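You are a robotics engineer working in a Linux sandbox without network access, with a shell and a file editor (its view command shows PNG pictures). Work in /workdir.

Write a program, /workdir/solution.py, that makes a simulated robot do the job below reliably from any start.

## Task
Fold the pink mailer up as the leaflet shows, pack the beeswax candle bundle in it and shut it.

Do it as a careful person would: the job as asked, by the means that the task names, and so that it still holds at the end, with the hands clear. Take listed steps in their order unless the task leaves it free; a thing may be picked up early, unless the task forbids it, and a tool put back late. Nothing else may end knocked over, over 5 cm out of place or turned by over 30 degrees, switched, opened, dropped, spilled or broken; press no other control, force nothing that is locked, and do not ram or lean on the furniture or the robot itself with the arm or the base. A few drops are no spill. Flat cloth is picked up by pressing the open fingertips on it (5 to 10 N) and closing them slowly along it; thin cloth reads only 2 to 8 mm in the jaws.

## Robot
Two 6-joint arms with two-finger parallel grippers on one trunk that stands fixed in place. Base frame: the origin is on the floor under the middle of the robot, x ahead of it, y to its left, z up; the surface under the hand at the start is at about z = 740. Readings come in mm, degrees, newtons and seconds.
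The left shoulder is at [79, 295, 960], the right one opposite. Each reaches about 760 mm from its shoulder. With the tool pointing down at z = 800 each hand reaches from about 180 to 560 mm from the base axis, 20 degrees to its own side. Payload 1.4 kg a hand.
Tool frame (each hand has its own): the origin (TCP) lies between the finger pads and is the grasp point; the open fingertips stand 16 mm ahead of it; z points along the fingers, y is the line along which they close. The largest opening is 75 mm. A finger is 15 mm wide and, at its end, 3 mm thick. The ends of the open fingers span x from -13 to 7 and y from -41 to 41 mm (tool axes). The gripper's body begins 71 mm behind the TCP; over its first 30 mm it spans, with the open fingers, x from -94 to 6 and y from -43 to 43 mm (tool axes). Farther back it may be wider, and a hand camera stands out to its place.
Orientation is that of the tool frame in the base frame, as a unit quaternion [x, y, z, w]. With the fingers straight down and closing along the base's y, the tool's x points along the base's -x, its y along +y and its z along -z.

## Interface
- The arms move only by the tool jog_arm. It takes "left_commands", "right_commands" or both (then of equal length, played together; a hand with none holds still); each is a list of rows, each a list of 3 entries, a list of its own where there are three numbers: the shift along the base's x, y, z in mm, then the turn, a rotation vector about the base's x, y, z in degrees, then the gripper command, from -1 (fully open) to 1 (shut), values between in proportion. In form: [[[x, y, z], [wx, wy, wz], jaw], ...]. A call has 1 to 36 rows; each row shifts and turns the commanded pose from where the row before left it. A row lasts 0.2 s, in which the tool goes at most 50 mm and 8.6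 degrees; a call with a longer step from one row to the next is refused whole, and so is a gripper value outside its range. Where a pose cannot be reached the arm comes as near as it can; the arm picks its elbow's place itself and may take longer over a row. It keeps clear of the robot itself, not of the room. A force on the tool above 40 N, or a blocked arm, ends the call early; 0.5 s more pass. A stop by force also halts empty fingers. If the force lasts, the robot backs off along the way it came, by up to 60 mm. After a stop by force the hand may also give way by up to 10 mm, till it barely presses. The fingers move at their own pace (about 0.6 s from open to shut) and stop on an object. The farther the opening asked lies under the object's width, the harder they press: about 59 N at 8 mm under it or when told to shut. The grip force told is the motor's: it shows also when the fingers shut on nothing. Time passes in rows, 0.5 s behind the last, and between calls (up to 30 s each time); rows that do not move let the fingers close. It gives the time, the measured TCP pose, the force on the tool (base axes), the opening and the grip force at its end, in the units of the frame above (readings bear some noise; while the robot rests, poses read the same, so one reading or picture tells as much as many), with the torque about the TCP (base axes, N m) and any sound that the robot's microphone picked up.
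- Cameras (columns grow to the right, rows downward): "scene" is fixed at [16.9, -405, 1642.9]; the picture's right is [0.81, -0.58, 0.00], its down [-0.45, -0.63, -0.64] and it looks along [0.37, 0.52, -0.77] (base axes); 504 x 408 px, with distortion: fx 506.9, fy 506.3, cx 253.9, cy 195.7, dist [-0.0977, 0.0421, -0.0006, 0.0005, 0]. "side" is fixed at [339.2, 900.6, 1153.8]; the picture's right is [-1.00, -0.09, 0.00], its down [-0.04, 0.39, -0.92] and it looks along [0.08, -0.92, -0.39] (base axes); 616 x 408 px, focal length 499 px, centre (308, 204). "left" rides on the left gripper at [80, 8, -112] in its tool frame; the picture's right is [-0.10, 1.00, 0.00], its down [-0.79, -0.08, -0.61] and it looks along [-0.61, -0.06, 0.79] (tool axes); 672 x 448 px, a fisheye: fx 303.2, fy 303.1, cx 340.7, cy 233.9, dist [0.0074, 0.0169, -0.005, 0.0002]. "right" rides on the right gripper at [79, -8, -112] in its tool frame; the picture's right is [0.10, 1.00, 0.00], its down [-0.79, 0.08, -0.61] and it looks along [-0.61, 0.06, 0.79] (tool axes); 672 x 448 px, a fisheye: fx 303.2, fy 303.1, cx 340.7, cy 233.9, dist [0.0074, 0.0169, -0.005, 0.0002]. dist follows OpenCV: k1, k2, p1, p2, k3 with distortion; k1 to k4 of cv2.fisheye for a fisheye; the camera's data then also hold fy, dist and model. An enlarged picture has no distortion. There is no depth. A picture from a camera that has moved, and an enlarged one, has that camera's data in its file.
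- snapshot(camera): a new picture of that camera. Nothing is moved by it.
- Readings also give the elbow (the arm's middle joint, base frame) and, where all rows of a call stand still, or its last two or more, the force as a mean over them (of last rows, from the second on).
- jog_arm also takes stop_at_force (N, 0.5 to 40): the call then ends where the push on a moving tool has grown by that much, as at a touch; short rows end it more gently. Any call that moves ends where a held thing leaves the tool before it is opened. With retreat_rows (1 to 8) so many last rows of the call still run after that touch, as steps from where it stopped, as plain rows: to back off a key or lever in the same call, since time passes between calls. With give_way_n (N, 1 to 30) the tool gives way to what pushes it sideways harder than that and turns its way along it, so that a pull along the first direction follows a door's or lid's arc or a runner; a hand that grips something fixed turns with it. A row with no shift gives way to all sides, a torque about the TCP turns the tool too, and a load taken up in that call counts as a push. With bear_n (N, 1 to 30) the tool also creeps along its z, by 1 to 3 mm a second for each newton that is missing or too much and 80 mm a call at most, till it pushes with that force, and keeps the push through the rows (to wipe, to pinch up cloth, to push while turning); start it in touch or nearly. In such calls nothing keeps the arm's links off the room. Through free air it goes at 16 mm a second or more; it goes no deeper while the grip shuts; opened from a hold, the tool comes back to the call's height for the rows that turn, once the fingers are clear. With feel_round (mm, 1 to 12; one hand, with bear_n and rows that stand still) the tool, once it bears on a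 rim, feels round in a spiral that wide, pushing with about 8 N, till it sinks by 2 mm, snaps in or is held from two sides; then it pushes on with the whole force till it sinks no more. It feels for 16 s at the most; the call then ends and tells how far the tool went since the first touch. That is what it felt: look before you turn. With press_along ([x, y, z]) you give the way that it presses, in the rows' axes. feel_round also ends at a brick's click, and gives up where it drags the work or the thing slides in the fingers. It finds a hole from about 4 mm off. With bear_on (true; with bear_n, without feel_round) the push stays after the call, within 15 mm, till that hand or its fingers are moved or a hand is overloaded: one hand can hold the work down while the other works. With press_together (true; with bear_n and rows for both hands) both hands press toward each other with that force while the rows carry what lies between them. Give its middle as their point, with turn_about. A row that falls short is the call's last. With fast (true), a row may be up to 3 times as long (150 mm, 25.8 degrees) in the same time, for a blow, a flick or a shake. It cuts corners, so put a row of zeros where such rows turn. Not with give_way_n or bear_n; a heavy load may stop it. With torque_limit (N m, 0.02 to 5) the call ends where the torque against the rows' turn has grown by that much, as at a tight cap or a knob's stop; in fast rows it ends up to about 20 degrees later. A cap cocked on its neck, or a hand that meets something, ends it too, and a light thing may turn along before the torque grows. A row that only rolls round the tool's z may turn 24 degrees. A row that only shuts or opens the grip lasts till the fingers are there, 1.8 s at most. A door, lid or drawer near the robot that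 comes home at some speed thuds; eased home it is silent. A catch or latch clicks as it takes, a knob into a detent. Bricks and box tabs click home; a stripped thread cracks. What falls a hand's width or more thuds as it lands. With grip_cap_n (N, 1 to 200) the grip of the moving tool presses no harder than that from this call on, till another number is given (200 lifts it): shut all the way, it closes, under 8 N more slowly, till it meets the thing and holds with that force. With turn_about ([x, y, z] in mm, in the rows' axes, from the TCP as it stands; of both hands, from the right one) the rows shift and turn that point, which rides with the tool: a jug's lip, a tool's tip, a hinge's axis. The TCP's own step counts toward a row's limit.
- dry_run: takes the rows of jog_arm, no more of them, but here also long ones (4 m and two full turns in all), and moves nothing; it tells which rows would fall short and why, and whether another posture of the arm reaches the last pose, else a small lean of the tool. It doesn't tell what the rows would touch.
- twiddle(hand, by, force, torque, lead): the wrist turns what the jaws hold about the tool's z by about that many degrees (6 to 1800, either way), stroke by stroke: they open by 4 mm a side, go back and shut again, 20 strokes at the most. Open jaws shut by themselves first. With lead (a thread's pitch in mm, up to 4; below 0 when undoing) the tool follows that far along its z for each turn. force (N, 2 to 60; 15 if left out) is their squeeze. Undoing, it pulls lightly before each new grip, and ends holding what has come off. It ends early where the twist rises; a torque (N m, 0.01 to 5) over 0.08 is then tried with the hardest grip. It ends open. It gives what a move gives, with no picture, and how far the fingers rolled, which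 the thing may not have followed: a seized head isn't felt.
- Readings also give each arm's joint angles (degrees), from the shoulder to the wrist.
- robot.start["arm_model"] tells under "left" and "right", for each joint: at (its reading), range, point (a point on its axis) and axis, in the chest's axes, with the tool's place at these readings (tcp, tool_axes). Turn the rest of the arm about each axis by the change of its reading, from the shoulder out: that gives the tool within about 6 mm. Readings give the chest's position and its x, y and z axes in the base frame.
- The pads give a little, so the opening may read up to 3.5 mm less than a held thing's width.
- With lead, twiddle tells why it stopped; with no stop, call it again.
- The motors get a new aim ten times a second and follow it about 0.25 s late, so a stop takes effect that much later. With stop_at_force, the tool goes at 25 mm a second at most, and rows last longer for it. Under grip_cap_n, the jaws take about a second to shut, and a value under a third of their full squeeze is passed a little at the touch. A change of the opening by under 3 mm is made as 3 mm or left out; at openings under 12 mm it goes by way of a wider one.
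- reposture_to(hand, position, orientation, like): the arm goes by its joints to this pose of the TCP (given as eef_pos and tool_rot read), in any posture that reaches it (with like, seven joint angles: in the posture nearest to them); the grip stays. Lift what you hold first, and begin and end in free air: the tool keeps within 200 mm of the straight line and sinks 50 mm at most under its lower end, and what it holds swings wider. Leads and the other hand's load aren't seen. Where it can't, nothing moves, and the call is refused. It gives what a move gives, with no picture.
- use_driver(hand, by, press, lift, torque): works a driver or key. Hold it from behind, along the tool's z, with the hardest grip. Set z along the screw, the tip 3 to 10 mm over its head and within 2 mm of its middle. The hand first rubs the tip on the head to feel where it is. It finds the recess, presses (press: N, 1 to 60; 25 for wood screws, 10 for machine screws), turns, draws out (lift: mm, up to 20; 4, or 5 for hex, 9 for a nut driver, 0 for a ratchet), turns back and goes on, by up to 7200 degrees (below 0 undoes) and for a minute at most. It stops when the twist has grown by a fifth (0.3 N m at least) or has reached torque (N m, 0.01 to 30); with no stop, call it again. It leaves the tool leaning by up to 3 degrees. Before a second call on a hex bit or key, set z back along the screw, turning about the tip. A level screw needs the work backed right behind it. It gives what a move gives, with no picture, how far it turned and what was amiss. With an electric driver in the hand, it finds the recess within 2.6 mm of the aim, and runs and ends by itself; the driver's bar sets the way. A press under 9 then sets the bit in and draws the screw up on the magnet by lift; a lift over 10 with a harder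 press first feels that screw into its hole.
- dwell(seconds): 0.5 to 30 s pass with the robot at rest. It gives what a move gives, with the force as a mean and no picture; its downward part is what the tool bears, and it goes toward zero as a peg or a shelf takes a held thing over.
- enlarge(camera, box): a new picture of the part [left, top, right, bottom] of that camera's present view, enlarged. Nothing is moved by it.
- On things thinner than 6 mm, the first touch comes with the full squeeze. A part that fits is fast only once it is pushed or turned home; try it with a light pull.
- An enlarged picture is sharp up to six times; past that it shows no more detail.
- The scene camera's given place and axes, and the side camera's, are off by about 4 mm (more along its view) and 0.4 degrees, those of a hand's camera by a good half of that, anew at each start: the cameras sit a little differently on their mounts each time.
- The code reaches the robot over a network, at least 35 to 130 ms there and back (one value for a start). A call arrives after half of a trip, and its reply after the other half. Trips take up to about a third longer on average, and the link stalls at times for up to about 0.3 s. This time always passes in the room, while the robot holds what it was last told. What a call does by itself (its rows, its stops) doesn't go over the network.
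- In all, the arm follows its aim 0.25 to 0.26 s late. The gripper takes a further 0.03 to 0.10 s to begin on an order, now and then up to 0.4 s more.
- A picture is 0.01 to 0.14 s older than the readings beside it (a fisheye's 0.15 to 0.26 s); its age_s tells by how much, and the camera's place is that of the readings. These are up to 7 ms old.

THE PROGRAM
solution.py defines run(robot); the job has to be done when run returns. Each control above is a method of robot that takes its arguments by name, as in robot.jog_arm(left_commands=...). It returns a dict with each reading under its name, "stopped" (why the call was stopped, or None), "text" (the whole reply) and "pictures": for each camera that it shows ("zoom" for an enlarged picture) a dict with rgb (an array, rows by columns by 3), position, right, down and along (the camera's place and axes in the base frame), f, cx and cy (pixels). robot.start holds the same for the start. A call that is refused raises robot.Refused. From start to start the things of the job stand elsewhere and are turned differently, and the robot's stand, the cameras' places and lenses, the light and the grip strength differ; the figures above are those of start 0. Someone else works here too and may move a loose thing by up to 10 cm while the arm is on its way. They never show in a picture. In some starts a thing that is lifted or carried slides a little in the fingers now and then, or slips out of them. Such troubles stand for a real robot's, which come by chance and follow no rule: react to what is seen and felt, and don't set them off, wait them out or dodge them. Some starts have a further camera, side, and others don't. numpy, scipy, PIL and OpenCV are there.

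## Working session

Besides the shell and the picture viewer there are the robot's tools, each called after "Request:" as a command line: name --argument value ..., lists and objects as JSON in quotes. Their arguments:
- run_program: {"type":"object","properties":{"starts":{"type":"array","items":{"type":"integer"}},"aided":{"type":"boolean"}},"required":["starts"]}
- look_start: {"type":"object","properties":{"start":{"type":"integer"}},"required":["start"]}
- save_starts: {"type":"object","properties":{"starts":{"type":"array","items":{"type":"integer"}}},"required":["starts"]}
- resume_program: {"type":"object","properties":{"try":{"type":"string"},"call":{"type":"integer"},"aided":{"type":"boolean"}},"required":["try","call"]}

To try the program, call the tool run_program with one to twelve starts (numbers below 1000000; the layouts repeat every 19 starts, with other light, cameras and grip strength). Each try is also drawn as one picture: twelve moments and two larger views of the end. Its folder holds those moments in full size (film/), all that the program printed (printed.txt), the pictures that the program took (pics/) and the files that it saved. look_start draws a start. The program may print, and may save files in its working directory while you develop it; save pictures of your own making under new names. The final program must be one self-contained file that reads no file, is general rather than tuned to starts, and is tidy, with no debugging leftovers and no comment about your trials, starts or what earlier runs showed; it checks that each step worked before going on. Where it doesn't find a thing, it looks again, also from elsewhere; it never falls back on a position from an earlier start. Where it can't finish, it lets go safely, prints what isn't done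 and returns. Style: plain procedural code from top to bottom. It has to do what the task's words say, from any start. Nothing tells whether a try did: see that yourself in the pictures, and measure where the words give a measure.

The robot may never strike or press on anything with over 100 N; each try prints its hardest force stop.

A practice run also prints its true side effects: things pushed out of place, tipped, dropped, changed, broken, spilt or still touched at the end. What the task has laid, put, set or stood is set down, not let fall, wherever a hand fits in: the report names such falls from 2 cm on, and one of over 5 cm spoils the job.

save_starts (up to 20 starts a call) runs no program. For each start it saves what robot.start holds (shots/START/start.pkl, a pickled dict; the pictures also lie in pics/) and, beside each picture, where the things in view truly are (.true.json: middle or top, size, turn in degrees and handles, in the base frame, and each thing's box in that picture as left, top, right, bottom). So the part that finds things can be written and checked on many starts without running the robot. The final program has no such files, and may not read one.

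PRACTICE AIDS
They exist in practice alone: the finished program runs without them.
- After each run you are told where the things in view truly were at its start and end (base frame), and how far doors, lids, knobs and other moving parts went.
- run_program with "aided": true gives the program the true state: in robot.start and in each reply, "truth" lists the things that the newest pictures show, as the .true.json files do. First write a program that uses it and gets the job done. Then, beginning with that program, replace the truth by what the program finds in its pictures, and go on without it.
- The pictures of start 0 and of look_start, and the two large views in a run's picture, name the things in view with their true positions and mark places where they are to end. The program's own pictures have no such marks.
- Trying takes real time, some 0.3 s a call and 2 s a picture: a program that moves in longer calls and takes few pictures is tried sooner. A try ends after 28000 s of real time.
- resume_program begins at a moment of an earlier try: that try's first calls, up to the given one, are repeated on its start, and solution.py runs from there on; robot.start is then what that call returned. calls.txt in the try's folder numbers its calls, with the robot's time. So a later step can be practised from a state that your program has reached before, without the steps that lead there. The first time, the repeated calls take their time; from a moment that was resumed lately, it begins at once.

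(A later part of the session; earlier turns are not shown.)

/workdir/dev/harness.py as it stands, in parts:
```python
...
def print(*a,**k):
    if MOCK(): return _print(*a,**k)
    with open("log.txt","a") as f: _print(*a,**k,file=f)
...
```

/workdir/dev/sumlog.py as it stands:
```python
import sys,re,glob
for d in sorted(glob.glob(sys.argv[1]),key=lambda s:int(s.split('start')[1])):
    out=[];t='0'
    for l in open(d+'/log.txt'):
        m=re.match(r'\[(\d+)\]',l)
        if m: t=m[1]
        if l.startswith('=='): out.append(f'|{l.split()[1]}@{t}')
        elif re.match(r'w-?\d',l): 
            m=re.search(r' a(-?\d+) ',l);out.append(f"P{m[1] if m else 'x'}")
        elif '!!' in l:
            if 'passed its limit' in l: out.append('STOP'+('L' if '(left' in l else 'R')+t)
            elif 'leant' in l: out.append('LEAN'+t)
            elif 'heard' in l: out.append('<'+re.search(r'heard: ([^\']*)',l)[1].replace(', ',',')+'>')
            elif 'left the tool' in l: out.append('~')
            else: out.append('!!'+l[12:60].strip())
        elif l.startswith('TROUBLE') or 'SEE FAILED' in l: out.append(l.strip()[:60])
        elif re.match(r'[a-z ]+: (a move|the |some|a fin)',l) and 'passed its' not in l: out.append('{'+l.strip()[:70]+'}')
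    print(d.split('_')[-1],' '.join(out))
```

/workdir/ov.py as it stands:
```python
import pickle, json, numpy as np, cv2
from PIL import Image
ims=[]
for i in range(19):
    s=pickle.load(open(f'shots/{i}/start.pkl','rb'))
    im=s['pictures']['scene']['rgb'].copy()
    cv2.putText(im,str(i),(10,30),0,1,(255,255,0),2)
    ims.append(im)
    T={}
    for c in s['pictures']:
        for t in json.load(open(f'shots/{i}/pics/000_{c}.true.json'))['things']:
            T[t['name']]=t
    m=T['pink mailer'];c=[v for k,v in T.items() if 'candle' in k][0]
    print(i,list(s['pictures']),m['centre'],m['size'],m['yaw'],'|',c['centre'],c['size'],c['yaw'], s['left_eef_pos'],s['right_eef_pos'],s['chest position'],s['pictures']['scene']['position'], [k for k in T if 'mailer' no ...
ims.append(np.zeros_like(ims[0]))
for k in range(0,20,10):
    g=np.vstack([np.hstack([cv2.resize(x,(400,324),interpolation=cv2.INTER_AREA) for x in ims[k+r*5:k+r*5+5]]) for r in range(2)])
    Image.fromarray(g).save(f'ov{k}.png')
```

```bash
cd /workdir && python3 - <<'E'
s=open('dev/sumlog.py').read()
s=s.replace("    print(d.split('_')[-1],' '.join(out))","""    import itertools
    out=[k+(f'x{n}' if n>1 else '') for k,n in ((k,len(list(g))) for k,g in itertools.groupby([re.sub(r'SEE FAILED (\\d+) (.).*',r'SF\\1\\2',o) for o in out if o!='~']))]
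    print(d.split('_')[-1],' '.join(out).replace('|find_mailer','|f').replace('|calibrate','|c').replace('|clear_bundle','|cb'))""")
open('dev/sumlog.py','w').write(s)
E
for s in 0 2 3 9 15; do echo "-- $s"; grep -E '^w-?[0-9]|pinched' runs/095_start$s/log.txt | cut -c1-210; done
```

```text
-- 0
w17.0,g13 1g12 5g12 9g11 12g9 17g15 20g13 25g10 30g10   !! 88.8 ['stopped in row 1 (left hand): the force on the tool passed its limit at 40 N (the readings are from after the stop); the commanded pose is now t
w13.7,g15 12g14 16g13 20g10 23g10 24g2 a22 e[ 0.4 2.5 -2.5] r[ 0.6 -0.7 -0.5] F[-4 -8 14] w47.3 g13
[127] pinched: fr=10 | box [0 1 2] 0
w16.0,g12 11g11 15g9 20g12 23g10 24g4 26g10 29g17 31g14 34g13 38g11 41g11 44g11 47g10 50g10 53g9 56g8 a56 e[ 1.7 -2.2 -6.1] r[ 0.8 -0.6 -0.1] F[-4 -9 16] w46.7 g9
[164] pinched: fr=28 | box [0 4 2] -0
w13.7,g14 3g14 7g13 12g11 16g10 20g16 24g14 28g12 32g9 12g0 a12 e[ 0.4 -8.9 -4.4] r[-2.1 -0.1 0.7] F[ 0 3 18] w31.3 g0
[372] pinched: lfe=-13?/-10 rfe=-13? tu=12 rt=-0/-3 ri=0 | box [ 3 -0  2] 0
w14.8,g17 14g16 18g14 23g11 27g10 31g12 35g9 40g10 40g8 41g16 44g16 46g16 50g15 53g14 56g13 58g13 62g11 a62 e[-1.7 1.8 -3.6] r[-0.1 0.4 0 ] F[-1 8 16] w40.0 g11
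[409] pinched: lfe=-13?/-10 rfe=-13? tu=32 rt=-0/-4 ri=0 | box [ 4 -1  2] -0
-- 2
w16.3,g11 2g11 6g10 11g14 14g12 16g9 16g14 3g0 a2 e[-3.7 0.9 -8.2] r[-0.1 0.5 -0.4] F[ 6 -4 18] w38.6 g0
[127] pinched: rbe=3 | box [-1 -1  2] 0
w16.8,g12 3g12 8g10 15g8 20g6 21g8 24g12 27g12 30g11 33g11 36g10 39g9 42g9 46g12 48g12 51g11 54g12 57g10 60g10 a61 e[ 1.1 -1.7 -9 ] r[-0.1 0.5 -0.8] F[ 9 -3 15] w45.2 g9
[161] pinched: rbe=31 | box [-2  1  2] 0
w16.1,g13 2g13 6g12 9g11 13g9 0g0 a0 e[ 2.4 15.2 -4.6] r[ 2.7 -1.2 -0.4] F[ 2 -4 16] w37.4 g0
[257] pinched: rbe=14 | box [3 3 2] 1
w16.8,g13 2g13 6g12 10g11 14g14 18g14 22g11 26g9 9g0 a9 e[ 1.5 12.2 -6.2] r[ 2.5 -1.6 -0.4] F[-1 -3 13] w37.8 g0
[284] pinched: fr=9 rbe=14 rt=-0/-3 | box [3 3 2] 0
w17.1,g13 11g12 15g11 20g10 24g13 27g11 30g7 30g8 29g11 32g11 35g10 37g14 39g14 42g13 45g12 49g12 52g12 a53 e[ 2.7 6.5 -6.9] r[ 1.8 -1.2 0.3] F[ 0 -3 20] w46.4 g12
[317] pinched: fr=25 rbe=14 rt=-0/-3 | box [4 4 2] -0
w15.7,g10 3g10 7g9 12g13 15g12 20g10 24g13 28g11 33g8 35g7 34g7 33g14 35g14 38g13 41g13 44g13 19g0 a19 e[-1 -2.5 -7.8] r[-0.9 -0.3 0.5] F[-2 7 14] w32.8 g0
[386] pinched: lfe=-12? tu=19 rbe=15 rfe=-12? rt=0/-4 lw=1 | box [9 1 2] -0
w16.8,g13 21g12 26g8 30g12 35g8 39g10 43g11 46g7 46g11 49g12 51g11 54g10 57g9 61g13 63g12 a63 e[-0.4 1.9 -4.7] r[-0.2 -0.1 0 ] F[-1 8 16] w38.6 g12
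[419] pinched: lfe=-12? tu=33 rbe=15 rfe=-12? rt=0/-4 lw=1 | box [9 0 2] -0
-- 3
w17.0,g15 3g14 7g14 11g12 15g10 17g3 4g0 a4 e[-7.8 0.6 -6.5] r[ 0.6 1.2 -0.3] F[ 6 2 15] w36.6 g0
[84] pinched: rbe=4 | box [4 3 2] -1
w17.6,g15 7g14 12g14 15g12 20g10 22g5 23g2 25g13 28g13 30g12 33g11 36g11 39g11 41g11 45g10 47g11 51g11 55g13 a55 e[-5.4 -1.8 -9.4] r[ 0.2 1.3 -0 ] F[ 4 2 18] w45.0 g13
[117] pinched: rbe=27/31 | box [0 2 2] -0
w17.0,g15 2g14 7g13 10g12   !! 202.2 ['stopped in row 1 (left hand): the force on the tool passed its limit at 40 N (the readings are from after the stop); the commanded pose is now the measured one'] [-0.4, 0.
w19.1,g9 3g16 6g15 10g14 0g0 a0 e[-1.3 19.7 -7.3] r[ 3.5 -0.1 -0.4] F[ 3 -6 16] w38.1 g0
[245] pinched: rbe=14 | box [ 5 -5  1] -1
w18.2,g15 3g15 7g14 11g13 13g14 0g0 a0 e[-2.5 18.8 -7 ] r[ 3.4 -0.1 -0.6] F[ 2 -4 16] w36.0 g0
[269] pinched: rbe=14 rt=-0 | box [ 5 -3  1] -1
w18.2,g16 3g15 6g15 11g13 0g0 a0 e[ 0 17.1 -4.8] r[ 3.1 -0.5 -0.5] F[ 1 -4 18] w38.4 g0
[292] pinched: rbe=14 rt=-0/-3 | box [ 6 -2  2] -1
w18.0,g16 2g15 7g14 10g13 14g12   !! 309.6 ['stopped in row 1 (left hand): the force on the tool passed its limit at 40 N (the readings are from after the stop); the commanded pose is now the measured one'] [-1
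w17.3,g14 2g15 6g14 10g12 14g11 18g8 22g11 6g0 a6 e[ 0.7 16.2 -7.5] r[ 3.1 -1 -0.3] F[ 1 -4 15] w37.8 g0
[353] pinched: fr=6 rbe=15 rt=-0/-4 | box [ 6 -4  1] -1
w17.5,g15 9g15 13g14 17g12 21g10 24g12 27g10 21g2 a10 e[-0.7 15.5 -7.2] r[ 2.8 -1 -0.4] F[-0 -4 15] w36.6 g0
[380] pinched: fr=10 ro=1 rbe=15 rt=-0/-4 | box [ 6 -3  2] -1
w18.7,g16 13g15 17g13 21g10 26g9 24g4 25g14 26g16 28g16 31g16 34g13 37g12 40g12 43g16 46g16 50g16 53g16 a53 e[-1.7 8.6 -8.6] r[ 2.3 -0.5 0 ] F[-1 -3 21] w45.9 g15
[414] pinched: fr=24 ro=1 rbe=15 rt=-0/-5 | box [ 7 -2  2] -1
-- 9
w15.3,g14 3g14 7g13 11g12 15g11 20g9 24g8 25g5 2g0 a2 e[-2.4 -2 -7.4] r[-0.4 0 -0.3] F[ 5 -1 18] w37.0 g0
[105] pinched: rbe=6 | box [-4  3  2] 0
w15.7,g15 9g14 13g13 17g12 21g9 26g10 30g9 32g6 31g4 34g13 37g12 40g13 43g12 46g12 50g10 52g10 56g9 59g9 a59 e[ 2.4 -2.6 -6.6] r[-0.7 -0.7 -0.2] F[10 -3 16] w44.2 g9
[141] pinched: rbe=30 | box [-6  4  2] -1
w16.1,g14 2g13 6g13 11g12 14g10 19g13 22g11 26g7 7g0 a7 e[ 2.7 14.3 -6.4] r[ 2.6 -1.4 0.2] F[ 1 -4 14] w37.0 g0
[239] pinched: fr=7 rbe=14 | box [3 2 1] 0
w16.4,g14 9g13 14g12 17g10 22g11 25g9 27g8 26g16 28g16 27g16 29g12 32g11 36g11 38g12 41g12 44g11 48g12 51g11 a51 e[ 2.4 6.6 -8.1] r[ 1.5 -1.3 0.7] F[ 1 -3 19] w46.8 g12
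[275] pinched: fr=24 rbe=14 | box [3 4 2] -0
w12.3,g9 36g8 53g4 67g3 76g2 a76 e[ 1.9 16.3 -4 ] r[ 3.6 -1.1 -0.5] F[ 3 -4 18] w31.4 g1
[294] pinched: fr=40 rbe=14 rt=-0/-3 | box [3 5 2] -0
w17.5,g15 3g14 8g14 12g12 16g11 21g15 25g13 29g9 33g9 37g9 38g2 16g0 a16 e[-3.2 -4.4 -6.8] r[-1.2 0.1 0.5] F[-3 6 16] w31.6 g0
[359] pinched: rbe=15 tu=16 lfe=-13? rfe=-13? rt=0 lw=1 | box [9 1 2] 1
w18.0,g14 19g12 24g10 28g11 33g9 37g12 41g9 45g10 45g5 46g9 49g13 52g14 54g14 57g12 60g12 a60 e[-0.4 1.4 -5 ] r[-0.1 0.3 0 ] F[-2 8 16] w39.5 g12
[395] pinched: rbe=15 tu=31 lfe=-13? rfe=-13? rt=0 lw=1 | box [ 9 -0  2] 0
-- 15
w16.3,g12 1g11 5g11 9g10 13g16 17g14 21g12 25g10 29g10 33g9 12g0 a12 e[-1 10.3 -7.1] r[ 2.3 0.2 -0.9] F[-0 -3 18] w37.4 g0
[105] pinched: fr=12 | box [6 7 2] -1
w17.6,g13 13g13 17g11 21g9 25g12 29g9 34g10 34g4 34g16 36g16 40g13 42g13 46g13 48g11 51g10 54g11 a54 e[-4.1 3.2 -6.9] r[ 1.7 0.8 -0.9] F[-2 -7 18] w46.1 g11
[140] pinched: fr=26 | box [8 9 2] -1
w16.8,g14 3g14 8g13 12g11 16g10 21g15 25g12 30g10 34g9 13g0 a13 e[ 0.4 -7.9 -3.7] r[-1.5 0.1 0.6] F[-1 4 17] w32.9 g0
[300] pinched: tu=13 rfe=-13? lfe=-13?/-10 | box [ 9 -4  2] -0
w16.9,g14 16g13 20g12 25g8 28g7 32g9 35g9 36g14 39g14 42g13 44g12 47g12 50g11 53g11 56g11 59g10 62g9 a63 e[-1.8 0.5 -2.9] r[0.2 0.1 0.3] F[-1 8 16] w39.4 g12
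[335] pinched: tu=32 rfe=-13? lfe=-13?/-10 | box [11 -5  2] -1
```

```bash
cd /workdir && for s in 1 2 7 14; do echo "-- $s"; sed -n '/== fold_lid_flaps/,$p' runs/095_start$s/log.txt | cut -c1-190 | grep -v '^e\[' ; done
```

```text
-- 1
== fold_lid_flaps call 646
bundle [ 391.8 -340.6] -179 True (397.0, -348.0, 757.0, -1.0)
bundle grip 50.9
SEE FAILED 90 right [101.  76.]
  see 91 r ba 89/100(2) lid -15/-28(3) lfe 89/48(4)
packed (array([-4.9,  3.3]), np.float64(89.10166910781935), np.True_) [ 0.3 11.2 20. ]
[1206] end: lo=89?/86 lfe=89?/48 rw=90 rt=82 lbe=90?/61 ba=89/100 lid=-15/-28 lw=87/90 tu=47 | box [-3  8  1] -5
== pack_bundle call 664
SEE FAILED 92 left [131.  60.]
  see 93 l ba 89/78(1) lid -15/-2(2) tu 47/56(2) lfe 89/47(13) lbe 90/69(2) lw 87/79(1) lo 89/67(2)
[1243] stop: lo=89/67 li=92/97 lfe=90/47 rw=90/93 ro=90?/83 rt=82? lbe=90/69 ri=97/110 ba=89/78 lid=-15/-2 lw=87/79 tu=47/56 | box [16  8  1] -10
  see 94 r ba 89/79(1) lid -15/-4(2) lfe 90/54(3) lbe 90/67(2) lw 87/81(2) lo 89/75(2) lt 87/98(11) ri 97/111(15)
  see 95 r ba 89/79(1) lid -15/-4(2) lfe 90/55(2) lbe 90/67(2) lo 89/77(2) lt 87/106(11) li 92/80(12) ri 97/111(15)
[1263] [25, 64, 3, 0]: lt=87/106 lo=90/77 li=92/80 lfe=90/55 rw=90 ro=90?/81 rt=82 lbe=90/67 ri=97/111 ba=92/79 lid=19/-4 lw=87/82 tu=68/52 | box [ 6 14  1] -2
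[1269] [42, 72, 3, 0]: lt=87/106 lo=90/77 li=92/80 lfe=90/55 rw=90 ro=90?/81 rt=82 lbe=90/67 ri=97/111 ba=92/79 lid=37/-4 lw=87/82 tu=70/52 | box [ 6 14  1] -2
[1273] [52, 85, 4, 0]: lt=87/106 lo=89/77 li=92/80 lfe=90/55 rw=90 ro=90?/81 rt=82 lbe=90/67 ri=97/111 ba=92/79 lid=52/-4 lw=88/82 tu=68/52 | box [ 5 24  1] -6
[1276] [56, 100, 5, 0]: lt=87/106 lo=90/77 li=92/80 lfe=90/55 rw=90 ro=90?/81 rt=82 lbe=90/67 ri=97/111 ba=92/79 lid=58/-4 lw=88/82 tu=67/52 | box [ 6 35  1] -8
[1278] [58, 113, 6, 1]: lt=87/106 lo=90/77 li=92/80 lfe=90/55 rw=90 ro=90?/81 rt=82 lbe=90/67 ri=97?/111 ba=92/79 lid=62/-4 lw=88/82 tu=64/52 | box [11 51  1] -11
[1280] [64, 113, 6, 3]: lt=87/106 lo=89/77 li=92/80 lfe=90/55 rw=90 ro=90?/81 rt=82 lbe=90/67 ri=97?/111 ba=92/79 lid=66/-4 lw=88/82 tu=59/52 | box [12 47  1] -9
[1283] [72, 111, 6, 3]: lt=87/106 lo=89/77 li=92/80 lfe=90/55 rw=90 ro=90?/81 rt=82 lbe=90/67 ri=97?/111 ba=92/79 lid=70/-4 lw=88/82 tu=59/52 | box [12 47  1] -9
[1286] turned: lt=87/106 lo=89/77 li=92/80 lfe=90/55 rw=90 ro=90?/81 rt=82 lbe=90/67 ri=97?/111 ba=92/79 lid=82/-4 lw=88/82 tu=53 | box [12 46  1] -9
[1287] pressed: lt=87/106 lo=90/77 li=92/80 lfe=90/55 rw=90 ro=90?/81 rt=82 lbe=90/67 ri=97?/111 ba=92/79 lid=86/-4 lw=89/82 tu=41/52 | box [12 46  1] -9
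[1297] free: lt=87/106 lo=90/77 li=92/80 lfe=90/55 rw=90 ro=90?/81 rt=82 lbe=90/67 ri=97?/111 ba=91/79 lid=53/-4 lw=88/82 tu=43/52 | box [12 46  1] -9
[1325] end: lt=87/106 lo=90?/77 li=92?/80 lfe=90/55 rw=90 ro=90/81 rt=82 lbe=90?/67 ri=97/111 ba=91?/79 lid=53/-4 lw=88/82 tu=43/52 | box [12 46  1] -9
== close_mailer call 719
-- 2
== fold_lid_flaps call 856
bundle [ 386.7 -342. ] -179 True (400.0, -345.0, 757.0, 1.0)
bundle grip 51.1
SEE FAILED 130 right [ 43. 120.]
SEE FAILED 131 right [62. 86.]
  see 132 s fr 90/100(3) lid -19/-25(9) tu 47/23(4) lfe 90/80(2) rfe 90/77(2) rw 88/77(2)
  see 133 r lfe 90/53(5) lt 86/93(12) rfe 90/82(1) rt 84/90(9)
packed (array([7.8, 2.7]), np.float64(87.74286351784443), np.True_) [10.8 14.7 20. ]
[1583] end: rw=88 lo=89?/86 lfe=90?/53 lt=86/93 tu=47 lbe=90?/72 lid=-19 rfe=90/82 rt=84/90 lw=87/81 | box [-4  9  1] 0
== pack_bundle call 875
  !! 1586.5 ['the left forearm leant on something, up to 5 N']
  see 134 l lfe 90/54(5) lbe 90/81(2) rt 84/61(4)
  !! 1593.5 ['the left forearm leant on something, up to 7 N']
[1595] stop: rw=88 lo=89/86 lfe=90/54 lt=86/91 tu=47 lbe=90/81 lid=-19 rfe=90?/81 ri=95/127 rt=84?/61 lw=87/82 | box [-4  7  1] 1
  see 135 r lfe 90/65(2) lbe 90/82(2) lt 86/94(8) ri 95/126(5)
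[1615] [25, 64, 3, 0]: rw=88 lo=90/85 lfe=90/65 lt=86/94 tu=68/48 lbe=90/82 lid=25/-21 rfe=90?/81 ri=95?/126 rt=84/62 lw=87/83 | box [-1 12  1] 0
[1621] [42, 72, 3, 0]: rw=88 lo=90/85 lfe=90/65 lt=86/94 tu=72/48 lbe=90/82 lid=43/-21 rfe=90?/81 ri=95/126 rt=84/62 lw=87/83 | box [-1 13  1] 0
[1625] [52, 85, 4, 0]: rw=88 lo=90/85 lfe=90/65 lt=86/94 tu=81/48 lbe=90/82 lid=54/-21 rfe=90/81 ri=95?/126 rt=84/62 lw=88/83 | box [-1 12  1] 0
[1627] [56, 100, 5, 0]: rw=88 lo=90/85 lfe=90/65 lt=86/94 tu=98/48 lbe=90/82 lid=57/-21 rfe=90?/81 ri=95/126 rt=84/62 lw=88/83 | box [-1 13  1] 0
[1629] [58, 113, 6, 1]: rw=88 lo=90/85 lfe=90/65 lt=86/94 tu=111/48 lbe=90/82 lid=60/-21 rfe=90?/81 ri=95/126 rt=84/62 lw=88/83 | box [-1 15  1] 0
[1632] [64, 113, 6, 3]: rw=88 lo=90/85 lfe=90/65 lt=86/94 tu=114/48 lbe=90/82 lid=62/-21 rfe=90?/81 ri=95/126 rt=84/62 lw=88/83 | box [-1 14  1] 0
[1634] [72, 111, 6, 3]: rw=88 lo=90/85 lfe=90/65 lt=86/94 tu=120/48 lbe=90/82 lid=62/-21 rfe=90?/81 ri=95/126 rt=84/62 lw=88/83 | box [-1 14  1] 0
[1636] turned: rw=88 lo=90/85 lfe=90/65 lt=86/94 tu=104/48 lbe=90/82 lid=62/-21 rfe=90?/81 ri=95/126 rt=84/62 lw=88/83 | box [-1 14  1] 0
[1638] pressed: rw=88 lo=90/85 lfe=90/65 lt=86/94 tu=100/48 lbe=90/82 lid=62/-21 rfe=90?/81 ri=95/126 rt=84/62 lw=88/83 | box [-1 14  1] 0
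  !! 1647.2 ['stopped in row 9 (right hand): the held thing left the tool; the commanded pose is now the measured one'] [-0.2, -0.2, 0.7] [-0.3, -1.1, 0.5]
[1648] free: rw=88 lo=90/85 lfe=90/65 lt=86/94 tu=67/48 lbe=90/82 lid=44/-21 rfe=90?/81 ri=95/126 rt=84/62 lw=87/83 | box [-2 11  1] 2
[1676] end: rw=88 lo=90/85 lfe=90/65 lt=86/94 tu=67/48 lbe=90/82 lid=43?/-21 rfe=90/81 ri=95/126 rt=84/62 lw=87/83 | box [7 3 1] 4
== close_mailer call 934
-- 7
== fold_lid_flaps call 630
bundle [ 387.  -343.4] 180 True (385.0, -348.0, 757.0, 179.0)
bundle grip 51.0
packed (array([-57.8,  -1.5]), np.float64(-141.9184731615848), np.False_) [13.1 11.5 20. ]
[1163] end: lbe=90?/60 lid=-20 lw=87 tu=48 rw=88 | box [5 7 1] -1
== pack_bundle call 648
  see 100 l lbe 90/59(3)
[1172] stop: lbe=90/59 lid=-20 lw=87 tu=48 rw=88 | box [4 2 1] 1
  see 101 r lbe 90/56(3)
  see 102 r fr 90/100(1) ba 90/52(3) lid -18/29(4) lbe 90/55(3) lo 90/38(4)
[1184] [25, 64, 3, 0]: ba=90/52 lbe=90/55 lid=-15/29 lo=90/38 lw=87/90 fr=90/100 tu=56/49 rw=88 | box [-5 10  1] -1
[1190] [42, 72, 3, 0]: ba=91/52 lbe=90/55 lid=0/29 lo=90/38 lw=87/90 fr=90/100 tu=72/49 rw=88 | box [-5 10  1] -1
[1194] [52, 85, 4, 0]: ba=91/52 lbe=90/55 lid=12/29 lo=90/38 lw=87/90 fr=90/100 tu=93/49 rw=88 | box [-6 10  1] -1
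[1197] [56, 100, 5, 0]: ba=90/52 lbe=90/55 lid=5/29 lo=90/38 lw=87/90 fr=90/100 tu=106/49 rw=88 | box [-6 12  2] -1
[1199] [58, 113, 6, 1]: ba=90/52 lbe=90/55 lid=-12/29 lo=90/38 lw=87/90 fr=90/100 tu=122/49 rw=88 | box [-6 13  1] -1
[1202] [64, 113, 6, 3]: ba=92/52 lbe=90/55 lid=13/29 lo=90/38 lw=87/90 fr=90/100 tu=101/49 rw=88 | box [-4 15  1] 1
[1205] [72, 111, 6, 3]: ba=92/52 lbe=90/55 lid=8/29 lo=90/38 lw=87/90 fr=90/100 tu=71/49 rw=88 | box [-3 -3  1] 1
[1208] turned: ba=90/52 lbe=90/55 lid=-2/29 lo=90/38 lw=87/90 fr=90/100 tu=92/49 rw=88 | box [-3 -3  1] 1
[1209] pressed: ba=90/52 lbe=90/55 lid=-6/29 lo=90/38 lw=87/90 fr=90/100 tu=92/49 rw=88 | box [-3 -3  2] 1
[1219] free: ba=90/52 lbe=90/55 lid=-0/29 lo=90/38 lw=87/90 fr=90/100 tu=63/49 rw=88 | box [ -1 -12   1] 1
[1247] end: ba=90/52 lbe=90?/55 lid=-2/29 lo=90?/38 lw=87/90 fr=90/100 tu=62/49 rw=88 | box [ 64 -40   1] -22
== close_mailer call 694
-- 14
== fold_lid_flaps call 1014
bundle [ 397.  -352.9] -180 True (388.0, -349.0, 757.0, -179.0)
bundle grip 51.0
  see 148 r ba 89/78(1) lid -21/-8(2)
packed (array([3.2, 5.3]), np.float64(94.15463493471934), np.True_) [11.3  5.1 20. ]
[1842] end: rt=84/89 rbe=90/85 rfe=90/85 rw=71 lo=89?/86 ba=89/78 li=91/95 lid=-21/-8 lbe=89?/69 tu=48 lw=87 | box [-0  1  1] 0
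== pack_bundle call 1032
TROUBLE something is in the way of the left hand
[1846] end: rt=84/89 rbe=90?/85 rfe=90?/85 rw=71 lo=89/86 ba=89/78 li=91/95 lid=-21/-8 lbe=89/69 tu=48 lw=87 | box [-0  1  1] 0
```

```bash
cd /workdir && cat src/c_vision.py && sed -n '/^def start_belief/,$p' src/a_model.py
```

```text
# ---------------------------------------------------------------- seeing

def take_picture(camera):
    """A camera's new picture with its tint (above 0 on pink card, below 0 on the green table), its pinkness from
    0 to 1, and where no dark part of the robot is in the way."""
    picture = dict(S["robot"].snapshot(camera=camera)["pictures"][camera], name=camera)
    red, green, blue = cv2.GaussianBlur(picture["rgb"].astype("f4"), (0, 0), 0.7).transpose(2, 0, 1)
    tint = (red - green) / (red + green + 20)
    pink = np.clip((tint - np.maximum(0.9 * green - blue, 0) / (green + 10) - 0.02) / 0.1, 0, 1)
    dark = cleaned((abs(tint) < 0.075) & (green < 0.62 * np.percentile(green, 80)), 6)
    picture.update(tint=tint, pink=pink, clear=1 - cv2.dilate(dark, np.ones((5, 5))).astype("f4"))
    if camera in ARM:
        picture["q"] = read_joints(S["reading"], camera)
    return picture


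def cleaned(mask, width=3):
    return cv2.morphologyEx(mask.astype("u1"), cv2.MORPH_OPEN, np.ones((width, width)))


def screws(axes, points):
    """The motion of space (shift over turn) for a degree about each of these axes through its point."""
    return np.radians(np.c_[np.cross(points, axes), axes]).T


def camera_of(picture):
    """The camera's true place and axes, and how each part of the belief moves it."""
    name, slot = picture["name"], BELIEF["slot"]
    place = np.array(picture["position"])
    axes = Rotation.from_matrix(np.array([picture["right"], picture["down"], picture["along"]]).T).as_matrix()
    moves = np.zeros((6, len(BELIEF["mean"])))
    if name in ARM:
        tcp, tool = forward(ARM[name]["chain"], picture["q"])[:2]
        true_tcp, true_tool, jacobian, points = forward(ARM[name]["chain"],
                                                        picture["q"] + np.radians(value(name + " joints")))
        turn = true_tool @ tool.T
        place, axes = true_tcp + value(name + " shift") + turn @ (place - tcp), turn @ axes
        moves[:, slot[name + " joints"]] = screws(jacobian[3:].T, points)
        moves[:, slot[name + " shift"]] = np.eye(6, 3)
    moves[:, slot[name]] = np.c_[np.r_[axes, np.zeros((3, 3))], screws(axes.T, place)]
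    return place + axes @ value(name)[:3], axes @ turned(value(name)[3:]), moves


def project(picture, camera, points):
    seen = (points - camera[0]) @ camera[1]
    x, y, z = seen[..., 0], seen[..., 1], seen[..., 2]
    k = picture.get("dist", np.zeros(5))
    if picture.get("model") == "fisheye":
        radius = np.hypot(x, y) + 1e-9
        off = np.minimum(np.arctan2(radius, z), 1.6)
        gain = off * np.polyval([*k[::-1], 1], off ** 2) / radius
        x, y = x * gain, y * gain
    else:
        x, y = x / np.maximum(z, 1), y / np.maximum(z, 1)
        square = np.minimum(x * x + y * y, 1)
        gain = np.polyval([k[4], k[1], k[0], 1], square)
        x, y = (x * gain + 2 * k[2] * x * y + k[3] * (square + 2 * x * x),
                y * gain + 2 * k[3] * x * y + k[2] * (square + 2 * y * y))
    return np.stack([x * picture["f"] + picture["cx"], y * picture.get("fy", picture["f"]) + picture["cy"]], -1)


def sample(image, pixels):
    return cv2.remap(image, pixels[..., 0].astype("f4"), pixels[..., 1].astype("f4"), cv2.INTER_LINEAR)


def unit(vectors):
    return vectors / (np.linalg.norm(vectors, axis=-1, keepdims=True) + 1e-9)


def depth_to_card(places, eye, rays):
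    """How far these rays go before they meet the mailer."""
    depth = np.full(len(rays), np.inf)
    for name, (turn, shift) in places.items():
        start, ways = (eye - shift) @ turn, rays @ turn
        for face in (0, CARD):
            far = (face - start[2]) / (ways[:, 2] + 1e-9)
            depth = np.where(covers(PANELS[name], start + far[:, None] * ways) & (far > 0), np.minimum(depth, far), depth)
    return depth


def visible_rim(eye):
    """Where an eye sees pink end, against the room or at the card's grey cut: points, ways outward and panels."""
    places, parts = panel_places(), []
    for index, (name, (turn, shift)) in enumerate(places.items()):
        points, ways = PANELS[name]["rim"]
        points, ways, outward = points @ turn.T + shift, ways @ turn.T, np.cross(ways, UP) @ turn.T
        facing = np.sign((eye - points[0]) @ turn[:, 2]) * turn[:, 2]
        across = unit(np.cross(ways, points - eye))
        across *= np.sign((across * outward).sum(1))[:, None]
        band = -CARD * across @ facing
        parts.append(np.c_[points + facing * CARD / 2, across, band, PANELS[name]["cut"], np.full(len(points), index)])
    parts = np.vstack(parts)
    points, across, band, cut, panel = parts[:, :3], parts[:, 3:6], parts[:, 6:7], parts[:, 7] > 0, parts[:, 8].astype(int)
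    far_side = points + np.maximum(band, 0) * across
    probes = np.vstack([points - 3.5 * across, points - 1.2 * across, far_side + 1.2 * across, far_side + 3.5 * across])
    depth = depth_to_card(places, eye, unit(probes - eye)).reshape(4, -1) - np.linalg.norm(points - eye, axis=1)
    inside, outside = np.isfinite(depth[:2]).all(0), np.isfinite(depth[2:])
    grey = cut & (band[:, 0] > 1.2) & (depth[2] > -3) & (depth[1] > -25)
    near, far = inside & (grey | ~outside.any(0)), grey & outside.all(0)
    return np.r_[points[near], far_side[far]], np.r_[across[near], -across[far]], np.r_[panel[near], panel[far]]


def rim_pixels(picture, camera, rim):
    """Each rim point's pixel and the normal there."""
    points, across = rim[:2]
    pixels = project(picture, camera, points)
    along = project(picture, camera, points + np.cross(across, unit(points - camera[0]))) - pixels
    normal = unit(along[:, ::-1] * [1, -1])
    return pixels, normal * np.sign(((project(picture, camera, points + across) - pixels) * normal).sum(1))[:, None]


def find_edges(picture, pixels, normal, reach):
    """Along each normal the offset at which pink ends, and whether it ends within reach."""
    steps = np.arange(-np.ceil(reach.max()) - 3, np.ceil(reach.max()) + 3.1, 0.5)
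    lines = pixels[:, None] + steps[:, None] * normal[:, None]
    pink, clear = sample(picture["pink"], lines), sample(picture["clear"], lines)
    fall, steps = pink[:, 2:-6] - pink[:, 6:-2], steps[4:-4]
    peak = (fall >= np.roll(fall, 1, 1)) & (fall >= np.roll(fall, -1, 1)) & (fall > 0.2) & (abs(steps) < reach[:, None])
    peak &= (pink[:, :-8] > 0.7) & (clear[:, 8:] > 0.5)
    best = np.clip((peak / (1 + abs(steps))).argmax(1), 1, len(steps) - 2)
    before, top, after = (fall[np.arange(len(best)), best + k] for k in (-1, 0, 1))
    return steps[best] + 0.25 * np.clip((before - after) / np.minimum(before - 2 * top + after, -1e-6), -1, 1), peak.any(1)


def edge_slopes(picture, camera, rim, normal):
    """By how many pixels each rim point moves along its normal with each part of the belief; pixels a mm."""
    points, panel, slot = rim[0], rim[2], BELIEF["slot"]
    pixels = project(picture, camera, points)
    pull = np.array([((project(picture, camera, points + way) - pixels) * normal).sum(1) for way in np.eye(3)]).T
    wrench = np.c_[pull, np.cross(points, pull)]
    slopes = -wrench @ camera[2]
    slopes[:, slot["place"]] = wrench @ np.c_[np.eye(6, 2), screws(UP[None], from_box((0, 0, 0)))]
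    for name, (turn, shift) in list(panel_places().items())[1:]:
        carried = np.array([name in hinges_of(child) for child in PANELS])[panel]
        hinge = screws((turn @ PANELS[name]["axis"])[None], turn @ PANELS[name]["crease"] + shift)
        slopes[:, slot[name]] = carried[:, None] * (wrench @ hinge)
    return slopes, np.linalg.norm(pull, axis=1)


def fit_edges(picture, prior, reaches):
    """Moves the belief so that the mailer's rim lies on the picture's edges; gives the new covariance."""
    cov, weights = BELIEF["cov"], np.linalg.inv(BELIEF["cov"])
    for widest in reaches:
        camera = camera_of(picture)
        rim = visible_rim(camera[0])
        pixels, normal = rim_pixels(picture, camera, rim)
        slopes, scale = edge_slopes(picture, camera, rim, normal)
        reach = np.minimum(3 + 3 * np.sqrt(((slopes @ BELIEF["cov"]) * slopes).sum(1)), widest)
        offset, found = find_edges(picture, pixels, normal, reach)
        slopes, offset, noise = slopes[found], offset[found], 0.8 + 0.7 * scale[found]
        step = np.zeros(len(prior))
        for _ in range(6):
            trust = 1 / (1 + ((offset - slopes @ step) / (0.5 + widest / 5)) ** 2) / noise ** 2
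            cov = np.linalg.inv(weights + (slopes.T * trust) @ slopes)
            step = cov @ (slopes.T @ (trust * offset) + weights @ (prior - BELIEF["mean"]))
        BELIEF["mean"] += step
    return (cov + cov.T) / 2


def evidence(picture, reach):
    """For each rim point up to 1 where the picture bears it out, below 0 where it speaks against it; its panel."""
    camera = camera_of(picture)
    rim = visible_rim(camera[0])
    pixels, normal = rim_pixels(picture, camera, rim)
    offset, found = find_edges(picture, pixels, normal, np.full(len(pixels), reach))
    clear = sample(picture["clear"], pixels[:, None] + normal[:, None] * [[-reach], [0], [reach]]).min(1)
    return np.where(found, 1 - (offset / reach) ** 2, -0.6 * clear), rim[2]


def scan_fold(picture, name, expected):
    """Tries a fold at many angles and keeps the one that the picture and the expectation favour."""
    spread = doubt(name)[0]
    tries = expected + np.arange(-3 * spread, 3 * spread, 2.5)
    tries, scores = tries[(tries > (-2 if PANELS[name]["parent"] == "base" else -40)) & (tries < 125)], []
    for degrees in tries:
        value(name)[:] = degrees
        scores.append(evidence(picture, 6)[0].sum() - ((degrees - expected) / spread) ** 2)
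    value(name)[:] = tries[np.argmax(scores)]


def search_place(picture, span, turns):
    """Tries the mailer at many places round the expected one and keeps the best."""
    camera, (x, y, yaw) = camera_of(picture), value("place")
    grid = np.arange(-span, span + 1, 9.0)
    shifts = np.array(np.meshgrid(grid, grid, [0.0])).reshape(3, -1, 1).transpose(1, 2, 0)
    kind = cv2.blur((2 * picture["pink"] - 1) * picture["clear"], (3, 3))
    best = (-np.inf, x, y, yaw)
    for turn in turns:
        value("place")[:] = x, y, yaw + turn
        points, across = (part[::4] for part in visible_rim(camera[0])[:2])
        inside, outside = (sample(kind, project(picture, camera, points + step * across + shifts)) for step in (-7, 7))
        score = np.maximum(np.minimum(inside, -outside), 0).sum(1) + 0.7 * np.minimum(inside, 0).sum(1)
        best = max(best, (score.max(), *(shifts[score.argmax(), 0, :2] + (x, y)), wrap(yaw + turn)))
    value("place")[:] = best[1:]


def settle(picture, prior):
    """Fits the mailer to a picture, scanning the doubtful folds; gives the covariance, the votes and their panels."""
    fit_edges(picture, prior, (30, 18, 10, 6))
    for name in FOLDS:
        if doubt(name)[0] > 4.5:
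            scan_fold(picture, name, prior[BELIEF["slot"][name]][0])
    return fit_edges(picture, prior, (9, 6, 4, 3)), *evidence(picture, 3.5)


def see(picture):
    """Brings the belief in line with a picture; leaves it as it was and gives False where the two do not agree."""
    prior, spread = BELIEF["mean"].copy(), BELIEF["cov"].copy()
    if doubt("place")[0] > 25:
        turns = np.arange(-180, 180, 5)
        search_place(picture, min(2.5 * doubt("place")[0], 300), turns[abs(turns) < 3 * doubt("place")[2]])
        if doubt("place")[0] > 200:
            prior = BELIEF["mean"].copy()
    cov, votes, panels = settle(picture, prior)
    for index, name in enumerate(FOLDS, 1):
        if votes[panels == index].sum() < -3 and votes.clip(0).sum() > 25:
            kept = {key: BELIEF[key].copy() for key in ("mean", "cov")}
            for hinge in hinges_of(name):
                expect(hinge, angle(hinge), 25)
            again = settle(picture, prior)
            if min(again[1].clip(0).sum() - votes.clip(0).sum(), again[1].sum() - votes.sum()) > 8:
                cov, votes, panels = again
            else:
                BELIEF.update(kept)
    S["votes"] = votes[votes > 0].sum(), -votes[votes < 0].sum()  #D
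    agrees = votes.clip(0).sum() > 25 - 2 * votes.clip(None, 0).sum()
    BELIEF.update(mean=BELIEF["mean"] if agrees else prior, cov=cov if agrees else spread)
    return agrees


def fingertip_near(picture, pixel):
    """The middle of the dark fingertip's end near this pixel."""
    window = np.mgrid[-16:16:0.25, -14:14:0.25][::-1].transpose(1, 2, 0) + pixel
    light = sample(picture["rgb"].max(2).astype("f4"), window)
    dark = light < (np.percentile(light, 4) + np.percentile(light[:24], 10)) / 2
    blobs = cv2.connectedComponents(dark.astype("u1"))[1]
    return window[blobs == np.bincount(blobs[-1], dark[-1]).argmax()][:480].mean(0)


def see_fingertips(picture):
    """The open fingertips in a hand's picture tell how its camera sits on the hand."""
    hand, cov = picture["name"], BELIEF["cov"]
    tip, tool = fingertips(hand, picture["q"])
    ends = tip + np.array([(4.3, k * (opening(hand) / 2 + 2.5), -1) for k in (-1, 1)]) @ tool.T
    expected = project(picture, camera_of(picture), ends)
    slopes = np.zeros((4, len(cov)))
    for k in np.arange(len(cov))[BELIEF["slot"][hand]]:
        BELIEF["mean"][k] += 1
        slopes[:, k] = (project(picture, camera_of(picture), ends) - expected).ravel()
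        BELIEF["mean"][k] -= 1
    miss = np.array([fingertip_near(picture, pixel) - pixel for pixel in expected]).ravel()
    weights = np.linalg.inv(slopes @ cov @ slopes.T + 1.2 * np.eye(4))
    if miss @ weights @ miss < 16:
        gain = cov @ slopes.T @ weights
        BELIEF["mean"] += gain @ miss
        BELIEF["cov"] = cov - gain @ slopes @ cov


def follow(picture):
    """Finds the mailer in a hand's picture; gives by how many mm it lies off the expected place."""
    before = value("place").copy()
    for name in ARM:
        expect(name + " joints", value(name + " joints"), 0.1)
    if not see(picture):
        for name in FOLDS:
            expect(name, angle(name), 12)
        if not see(picture):
            expect("place", before, [45, 45, 20])
            if not (see(take_picture("scene")) | see(picture)):
                raise Trouble("the mailer is not seen where it should be")
    return np.linalg.norm((value("place") - before) * [1, 1, 2])


def look(hand):
    return follow(take_picture(hand))


def look_which(hand, *guesses):
    """Looks at the mailer where some folds may be in one of several states, each a dict of their angles."""
    picture, mean, cov, scores = take_picture(hand), BELIEF["mean"], BELIEF["cov"], []
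    for guess in guesses:
        BELIEF.update(mean=mean.copy(), cov=cov.copy())
        for name, degrees in guess.items():
            expect(name, degrees, 7)
        scores.append(settle(picture, BELIEF["mean"].copy())[1].sum())
    print('which', np.round(scores))  #D
    BELIEF.update(mean=mean, cov=cov)
    for name, degrees in guesses[np.argmax(scores)].items():
        expect(name, degrees, 7)
    follow(picture)


def top_view(picture, height):
    """Points 2 mm apart on a level plane, the picture's colours there, and which lie within the green table."""
    points = np.mgrid[40:760:2.0, -680:600:2.0, TABLE + height:TABLE + height + 1][..., 0].transpose(1, 2, 0)
    pixels = project(picture, camera_of(picture), points)
    table = cleaned(sample(picture["tint"], pixels) < -0.06, 9)
    if table.any():
        cv2.fillConvexPoly(table, cv2.convexHull(cv2.findNonZero(table)), 1)
    return points[..., :2], sample(picture["rgb"], pixels).astype("f4").transpose(2, 0, 1), table > 0


def find_bundle(picture):
    """The middle and direction of the yellow wax in a picture and whether the whole bundle shows, or None."""
    points, (red, green, blue), table = top_view(picture, 24)
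    wax = cleaned(table & (red > green) & (green > 1.6 * blue + 8))
    if wax.sum() < 30:
        return None
    densest = points.reshape(-1, 2)[cv2.blur(wax.astype("f4"), (41, 41)).argmax()]
    spots = points[(wax > 0) & (np.linalg.norm(points - densest, axis=2) < 150)]
    axes = np.linalg.eigh(np.cov(spots.T))[1]
    low, high = np.percentile(spots @ axes, (1, 99), axis=0)
    width, length = high - low
    return dict(centre=axes @ (low + high) / 2, yaw=np.degrees(np.arctan2(axes[1, 1], axes[0, 1])),
                whole=42 < width < 72 and 118 < length < 156)


def start_belief():
    """One vector with a covariance holds the mailer's place and folds and the errors of cameras and arms."""
    spreads = {"place": [300, 300, 100], **{name: [0.5] for name in FOLDS}}
    for camera in ("scene", "side"):
        spreads[camera] = [3, 3, 6, 0.4, 0.4, 0.4]
    for hand in ("left", "right"):
        spreads.update({hand: [1.5, 1.5, 2.5, 0.25, 0.25, 0.25], hand + " joints": [1, 1.5, 2, 2.5, 2.5, 2.5],
                        hand + " shift": [6, 2, 2]})
    ends = np.cumsum([len(spread) for spread in spreads.values()])
    BELIEF.update(slot={name: slice(end - len(spread), end) for (name, spread), end in zip(spreads.items(), ends)},
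                  mean=np.zeros(ends[-1]), cov=np.diag(np.concatenate(list(spreads.values())) ** 2.0))


def value(name):
    return BELIEF["mean"][BELIEF["slot"][name]]


def doubt(name):
    return np.sqrt(np.diag(BELIEF["cov"])[BELIEF["slot"][name]])


def expect(name, mean, spread):
    """Something has changed: it is now about there, within that spread."""
    slot = BELIEF["slot"][name]
    BELIEF["mean"][slot] = mean
    BELIEF["cov"][slot, slot] += np.diag(np.ones(slot.stop - slot.start) * np.square(spread))


def angle(name):
    return value(name)[0]


def box_frame():
    x, y, yaw = value("place")
    return yawed(yaw), np.array([x, y, TABLE])


def from_box(point):
    axes, centre = box_frame()
    return centre + np.asarray(point, float) @ axes.T


def to_box(point):
    axes, centre = box_frame()
    return (point - centre) @ axes
```

```bash
cd /workdir && sed -n '1,/^def start_belief/p' src/a_model.py; cat dev/ov.py dev/ve.py
```

```text
import re

import cv2
import numpy as np
from scipy.spatial.transform import Rotation

TABLE = 740.0
CARD = 2.6
PRESS = 22.0
JOINTS = [0, 1, 3, 4, 5, 6]
STIFFNESS = np.array([80, 80, 80, 11.5, 10, 10])
TIP = np.array([0, 0, 16.0])
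UP = np.array([0, 0, 1.0])
DOWN = np.diag([-1.0, 1, -1])
HAND_CORNERS = np.array([(x, y * k, z) for k in (-1, 1) for x, y, z in (
    (0, 38, 0), (-94, 50, -65), (6, 50, -65), (-94, 43, -100), (104, 22, -120), (104, 22, -155), (-73, 29, -150),
    (-73, 29, -215), (-15, 29, -215))])

S = {}
ARM = {}
BELIEF = {}


class Trouble(Exception):
    """A step that could not be done."""


# ---------------------------------------------------------------- rotations

def cross(a, b):
    return np.array([a[1] * b[2] - a[2] * b[1], a[2] * b[0] - a[0] * b[2], a[0] * b[1] - a[1] * b[0]])


def about(axis, radians):
    x, y, z = axis
    k = np.array([[0, -z, y], [z, 0, -x], [-y, x, 0]])
    return np.eye(3) + np.sin(radians) * k + (1 - np.cos(radians)) * k @ k


def yawed(degrees):
    return about(UP, np.radians(degrees))


def turned(vector):
    return Rotation.from_rotvec(np.radians(vector)).as_matrix()


def turn_of(matrix):
    return np.degrees(Rotation.from_matrix(matrix).as_rotvec())


def angle_about(axis, a, b):
    return np.arctan2(axis @ cross(a, b), a @ b - (a @ axis) * (b @ axis))


def wrap(degrees):
    return (degrees + 180) % 360 - 180


def cos(degrees):
    return np.cos(np.radians(degrees))


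def sin(degrees):
    return np.sin(np.radians(degrees))


# ---------------------------------------------------------------- the mailer

def both_halves(half):
    return half + [(-u, v) for u, v in half[::-1]]


def rim_of(outline):
    """Points along an outline, about 5 mm apart, and the way along it at each."""
    points, ways = [], []
    for a, b in zip(outline, np.roll(outline, -1, 0)):
        length = np.linalg.norm(b - a)
        count = int(length / 5.5)
        points += [a + (b - a) * (k + 0.5) / count for k in range(count)]
        ways += [(b - a) / length] * count
    return np.c_[points, np.full(len(points), CARD / 2)], np.c_[ways, np.zeros(len(ways))]


def covers(panel, points):
    """Which of these points of the flat blank lie on a panel."""
    u, v = np.clip((points[:, :2] + 275) * 2 + 0.5, 0, 1099).astype(int).T
    return panel["filled"][v, u] > 0


def build_panels():
    """Each panel's parent, crease (a point and the way out from it) and outline in the flat blank."""
    ear = [(92.4, 57.4), (139.3, 57.4), (143.2, 61.4), (143.2, 87.3), (118.3, 101.6), (92.4, 103.6)]
    inner = [(153.7, 51.7), (203.7, 48.7), (203.7, 41), (206.7, 37), (206.7, 20), (203.7, 17)]
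    wing = [(84.6, 108.7), (91.5, 109.7), (97.5, 113), (105.5, 119.5), (113.5, 129.6), (120.5, 141),
            (127.2, 153), (127.2, 189.7), (84.6, 204.3)]
    table = {
        "base": (None, (0, 0), (0, 1), both_halves([(95.7, -54), (95.7, 54)])),
        "front": ("base", (0, -54), (0, -1),
                  both_halves([(4, -95.2), (9.5, -100), (11, -105.4), (93.6, -105.4), (93.6, -54)])),
        "back": ("base", (0, 54), (0, 1), both_halves([(93.6, 54), (93.6, 104.9)])),
        "lid": ("back", (0, 104.9), (0, 1), both_halves([(85.7, 104.9), (85.7, 209.7)])),
        "tuck": ("lid", (0, 209.7), (0, 1),
                 both_halves([(80.4, 209.7), (80.4, 234), (78.6, 242.5), (74, 249.7), (66.8, 254.3), (58.4, 256)]))}
    for side, k in (("left", -1), ("right", 1)):
        for name, parent, crease, outline in (
                ("front ear", "front", 92.4, [(u, -v) for u, v in ear]),
                ("back ear", "back", 92.4, ear),
                ("wing", "lid", 84.6, wing),
                ("outer", "base", 95.7, [(95.7, -55.9), (146.7, -55.9), (146.7, 55.9), (95.7, 55.9)]),
                ("top", side + " outer", 146.7, [(146.7, -51.7), (153.7, -51.7), (153.7, 51.7), (146.7, 51.7)]),
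                ("inner", side + " top", 153.7, inner + [(u, -v) for u, v in inner[::-1]])):
            table[side + " " + name] = (parent, (k * crease, 0), (k, 0), [(k * u, v) for u, v in outline])
    panels = {}
    for name, (parent, crease, out, outline) in table.items():
        outline = np.array(outline, float)
        if cv2.contourArea(outline.astype("f4"), oriented=True) < 0:
            outline = outline[::-1]
        filled = cv2.fillPoly(np.zeros((1100, 1100), "u1"), [((outline + 275) * 32).astype("i4")], 1, shift=4)
        panels[name] = dict(parent=parent, crease=np.array([*crease, CARD / 2]), axis=cross((*out, 0), UP),
                            outline=outline, rim=rim_of(outline), filled=filled)
    for name, panel in panels.items():
        beside = panel["rim"][0] + 0.8 * np.cross(panel["rim"][1], UP)
        panel["cut"] = ~np.any([covers(neighbour, beside) for key, neighbour in panels.items()
                                if key == panel["parent"] or neighbour["parent"] == name], axis=0)
    return panels


PANELS = build_panels()
FOLDS = list(PANELS)[1:]


def hinges_of(name):
    """The panels whose creases carry this panel, its own among them."""
    return [] if name == "base" else hinges_of(PANELS[name]["parent"]) + [name]


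def panel_places():
    """For each panel the turn and shift that carry it from the flat blank to where it is in the base frame."""
    places = {"base": box_frame()}
    for name, panel in PANELS.items():
        if panel["parent"]:
            turn, shift = places[panel["parent"]]
            fold = about(panel["axis"], np.radians(angle(name)))
            places[name] = (turn @ fold, shift + turn @ (panel["crease"] - fold @ panel["crease"]))
    return places


# ---------------------------------------------------------------- what is believed

def start_belief():
# ov.py out.png true|belief scale files... : overlays of dumped looks
import sys;sys.path.insert(0,'/workdir/dev')
from vtest import *
def restore(f):
    A,B,p,T=pickle.load(open(f,'rb'));ARM.update(A);BELIEF.update(B);S['robot']=R();S['robot'].p=p
    if 'q' in p: S['reading']={p['name']+'_joint angles':np.insert(np.degrees(p['q']),2,0)}
    return take_picture(p['name']),T
def to_truth(T,place=True):
    for k,v in T.items():
        if k in PANELS: value(k)[:]=v
    if place: value('place')[:]=T['box'][0],T['box'][1],T['box'][3]
if __name__=='__main__':
    ims=[]
    for f in sys.argv[4:]:
        pic,T=restore(f)
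        if sys.argv[2]=="true": to_truth(T)
        if sys.argv[2]=="fit": see(pic)
        pic['rgb']=(255*(pic['rgb']/255.)**.7).astype('u1');ims.append(overlay(pic,float(sys.argv[3])))
    H=max(i.shape[0] for i in ims);W=max(i.shape[1] for i in ims);ims=[cv2.copyMakeBorder(i,0,H-i.shape[0],0,W-i.shape[1],0) for i in ims]
    if len(ims)%2 and len(ims)>1: ims.append(ims[0]*0)
    cv2.imwrite(sys.argv[1],np.vstack([np.hstack(ims[k:k+2]) for k in range(0,len(ims),2)]))
# ve.py [-v] globs : fit dumped looks, report errors against truth
import sys;sys.path.insert(0,'/workdir/dev')
from ov import *
from multiprocessing import Pool
def short(k): return 'lid' if k=='lid' else ''.join(w[0] for w in k.split())+('' if ' ' in k else k[1])
def one(f):
    pic,T=restore(f);b={k:(angle(k),doubt(k)[0]) for k in list(PANELS)[1:]};t=time.time();ok=see(pic)
    e=to_box(np.array(T['box'][:3]))[:2];y=wrap(T['box'][3]-value('place')[2])
    bad=[f"{short(k)} {T[k]:.0f}:{b[k][0]:.0f}({b[k][1]:.0f})>{angle(k):.0f}({doubt(k)[0]:.0f})" for k in b if k in T and abs(angle(k)-T[k])>4.5]
    return f,ok,np.array(S['votes']).round(),e.round(),round(y,1),bad,[abs(angle(k)-T[k]) for k in b if k in T and b[k][1]>3.5],time.time()-t,pic['name']
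if __name__=='__main__':
    F=[f for g in sys.argv[1:] for f in sorted(glob.glob(g))]
    with Pool(2) as p: R_=p.map(one,F)
    for r in R_:
        if not r[1] or r[5] or abs(r[3]).max()>6 or abs(r[4])>2: print(r[0][5:].replace('_start','s').replace('see_','')[:-4],r[8][0],'' if r[1] else 'FAIL',*r[2:5],'; '.join(r[5]))
    E=np.array(sum((r[6] for r in R_),[]));print(len(R_),'looks, failed',sum(not r[1] for r in R_),'fold err median',np.median(E).round(1),'>5:',(E>5).sum(),'>10:',(E>10).sum(),'of',len(E),'time',round(np.mean([r[7] for r in R_]),2))
```

```bash
cd /workdir && python3 dev/ov.py m.png true 1.0 runs/095_start1/see_090.pkl runs/095_start1/see_092.pkl runs/095_start2/see_130.pkl runs/095_start7/see_102.pkl runs/095_start13/see_081.pkl runs/095_start9/see_122.pkl
```

```text
(no output)
```

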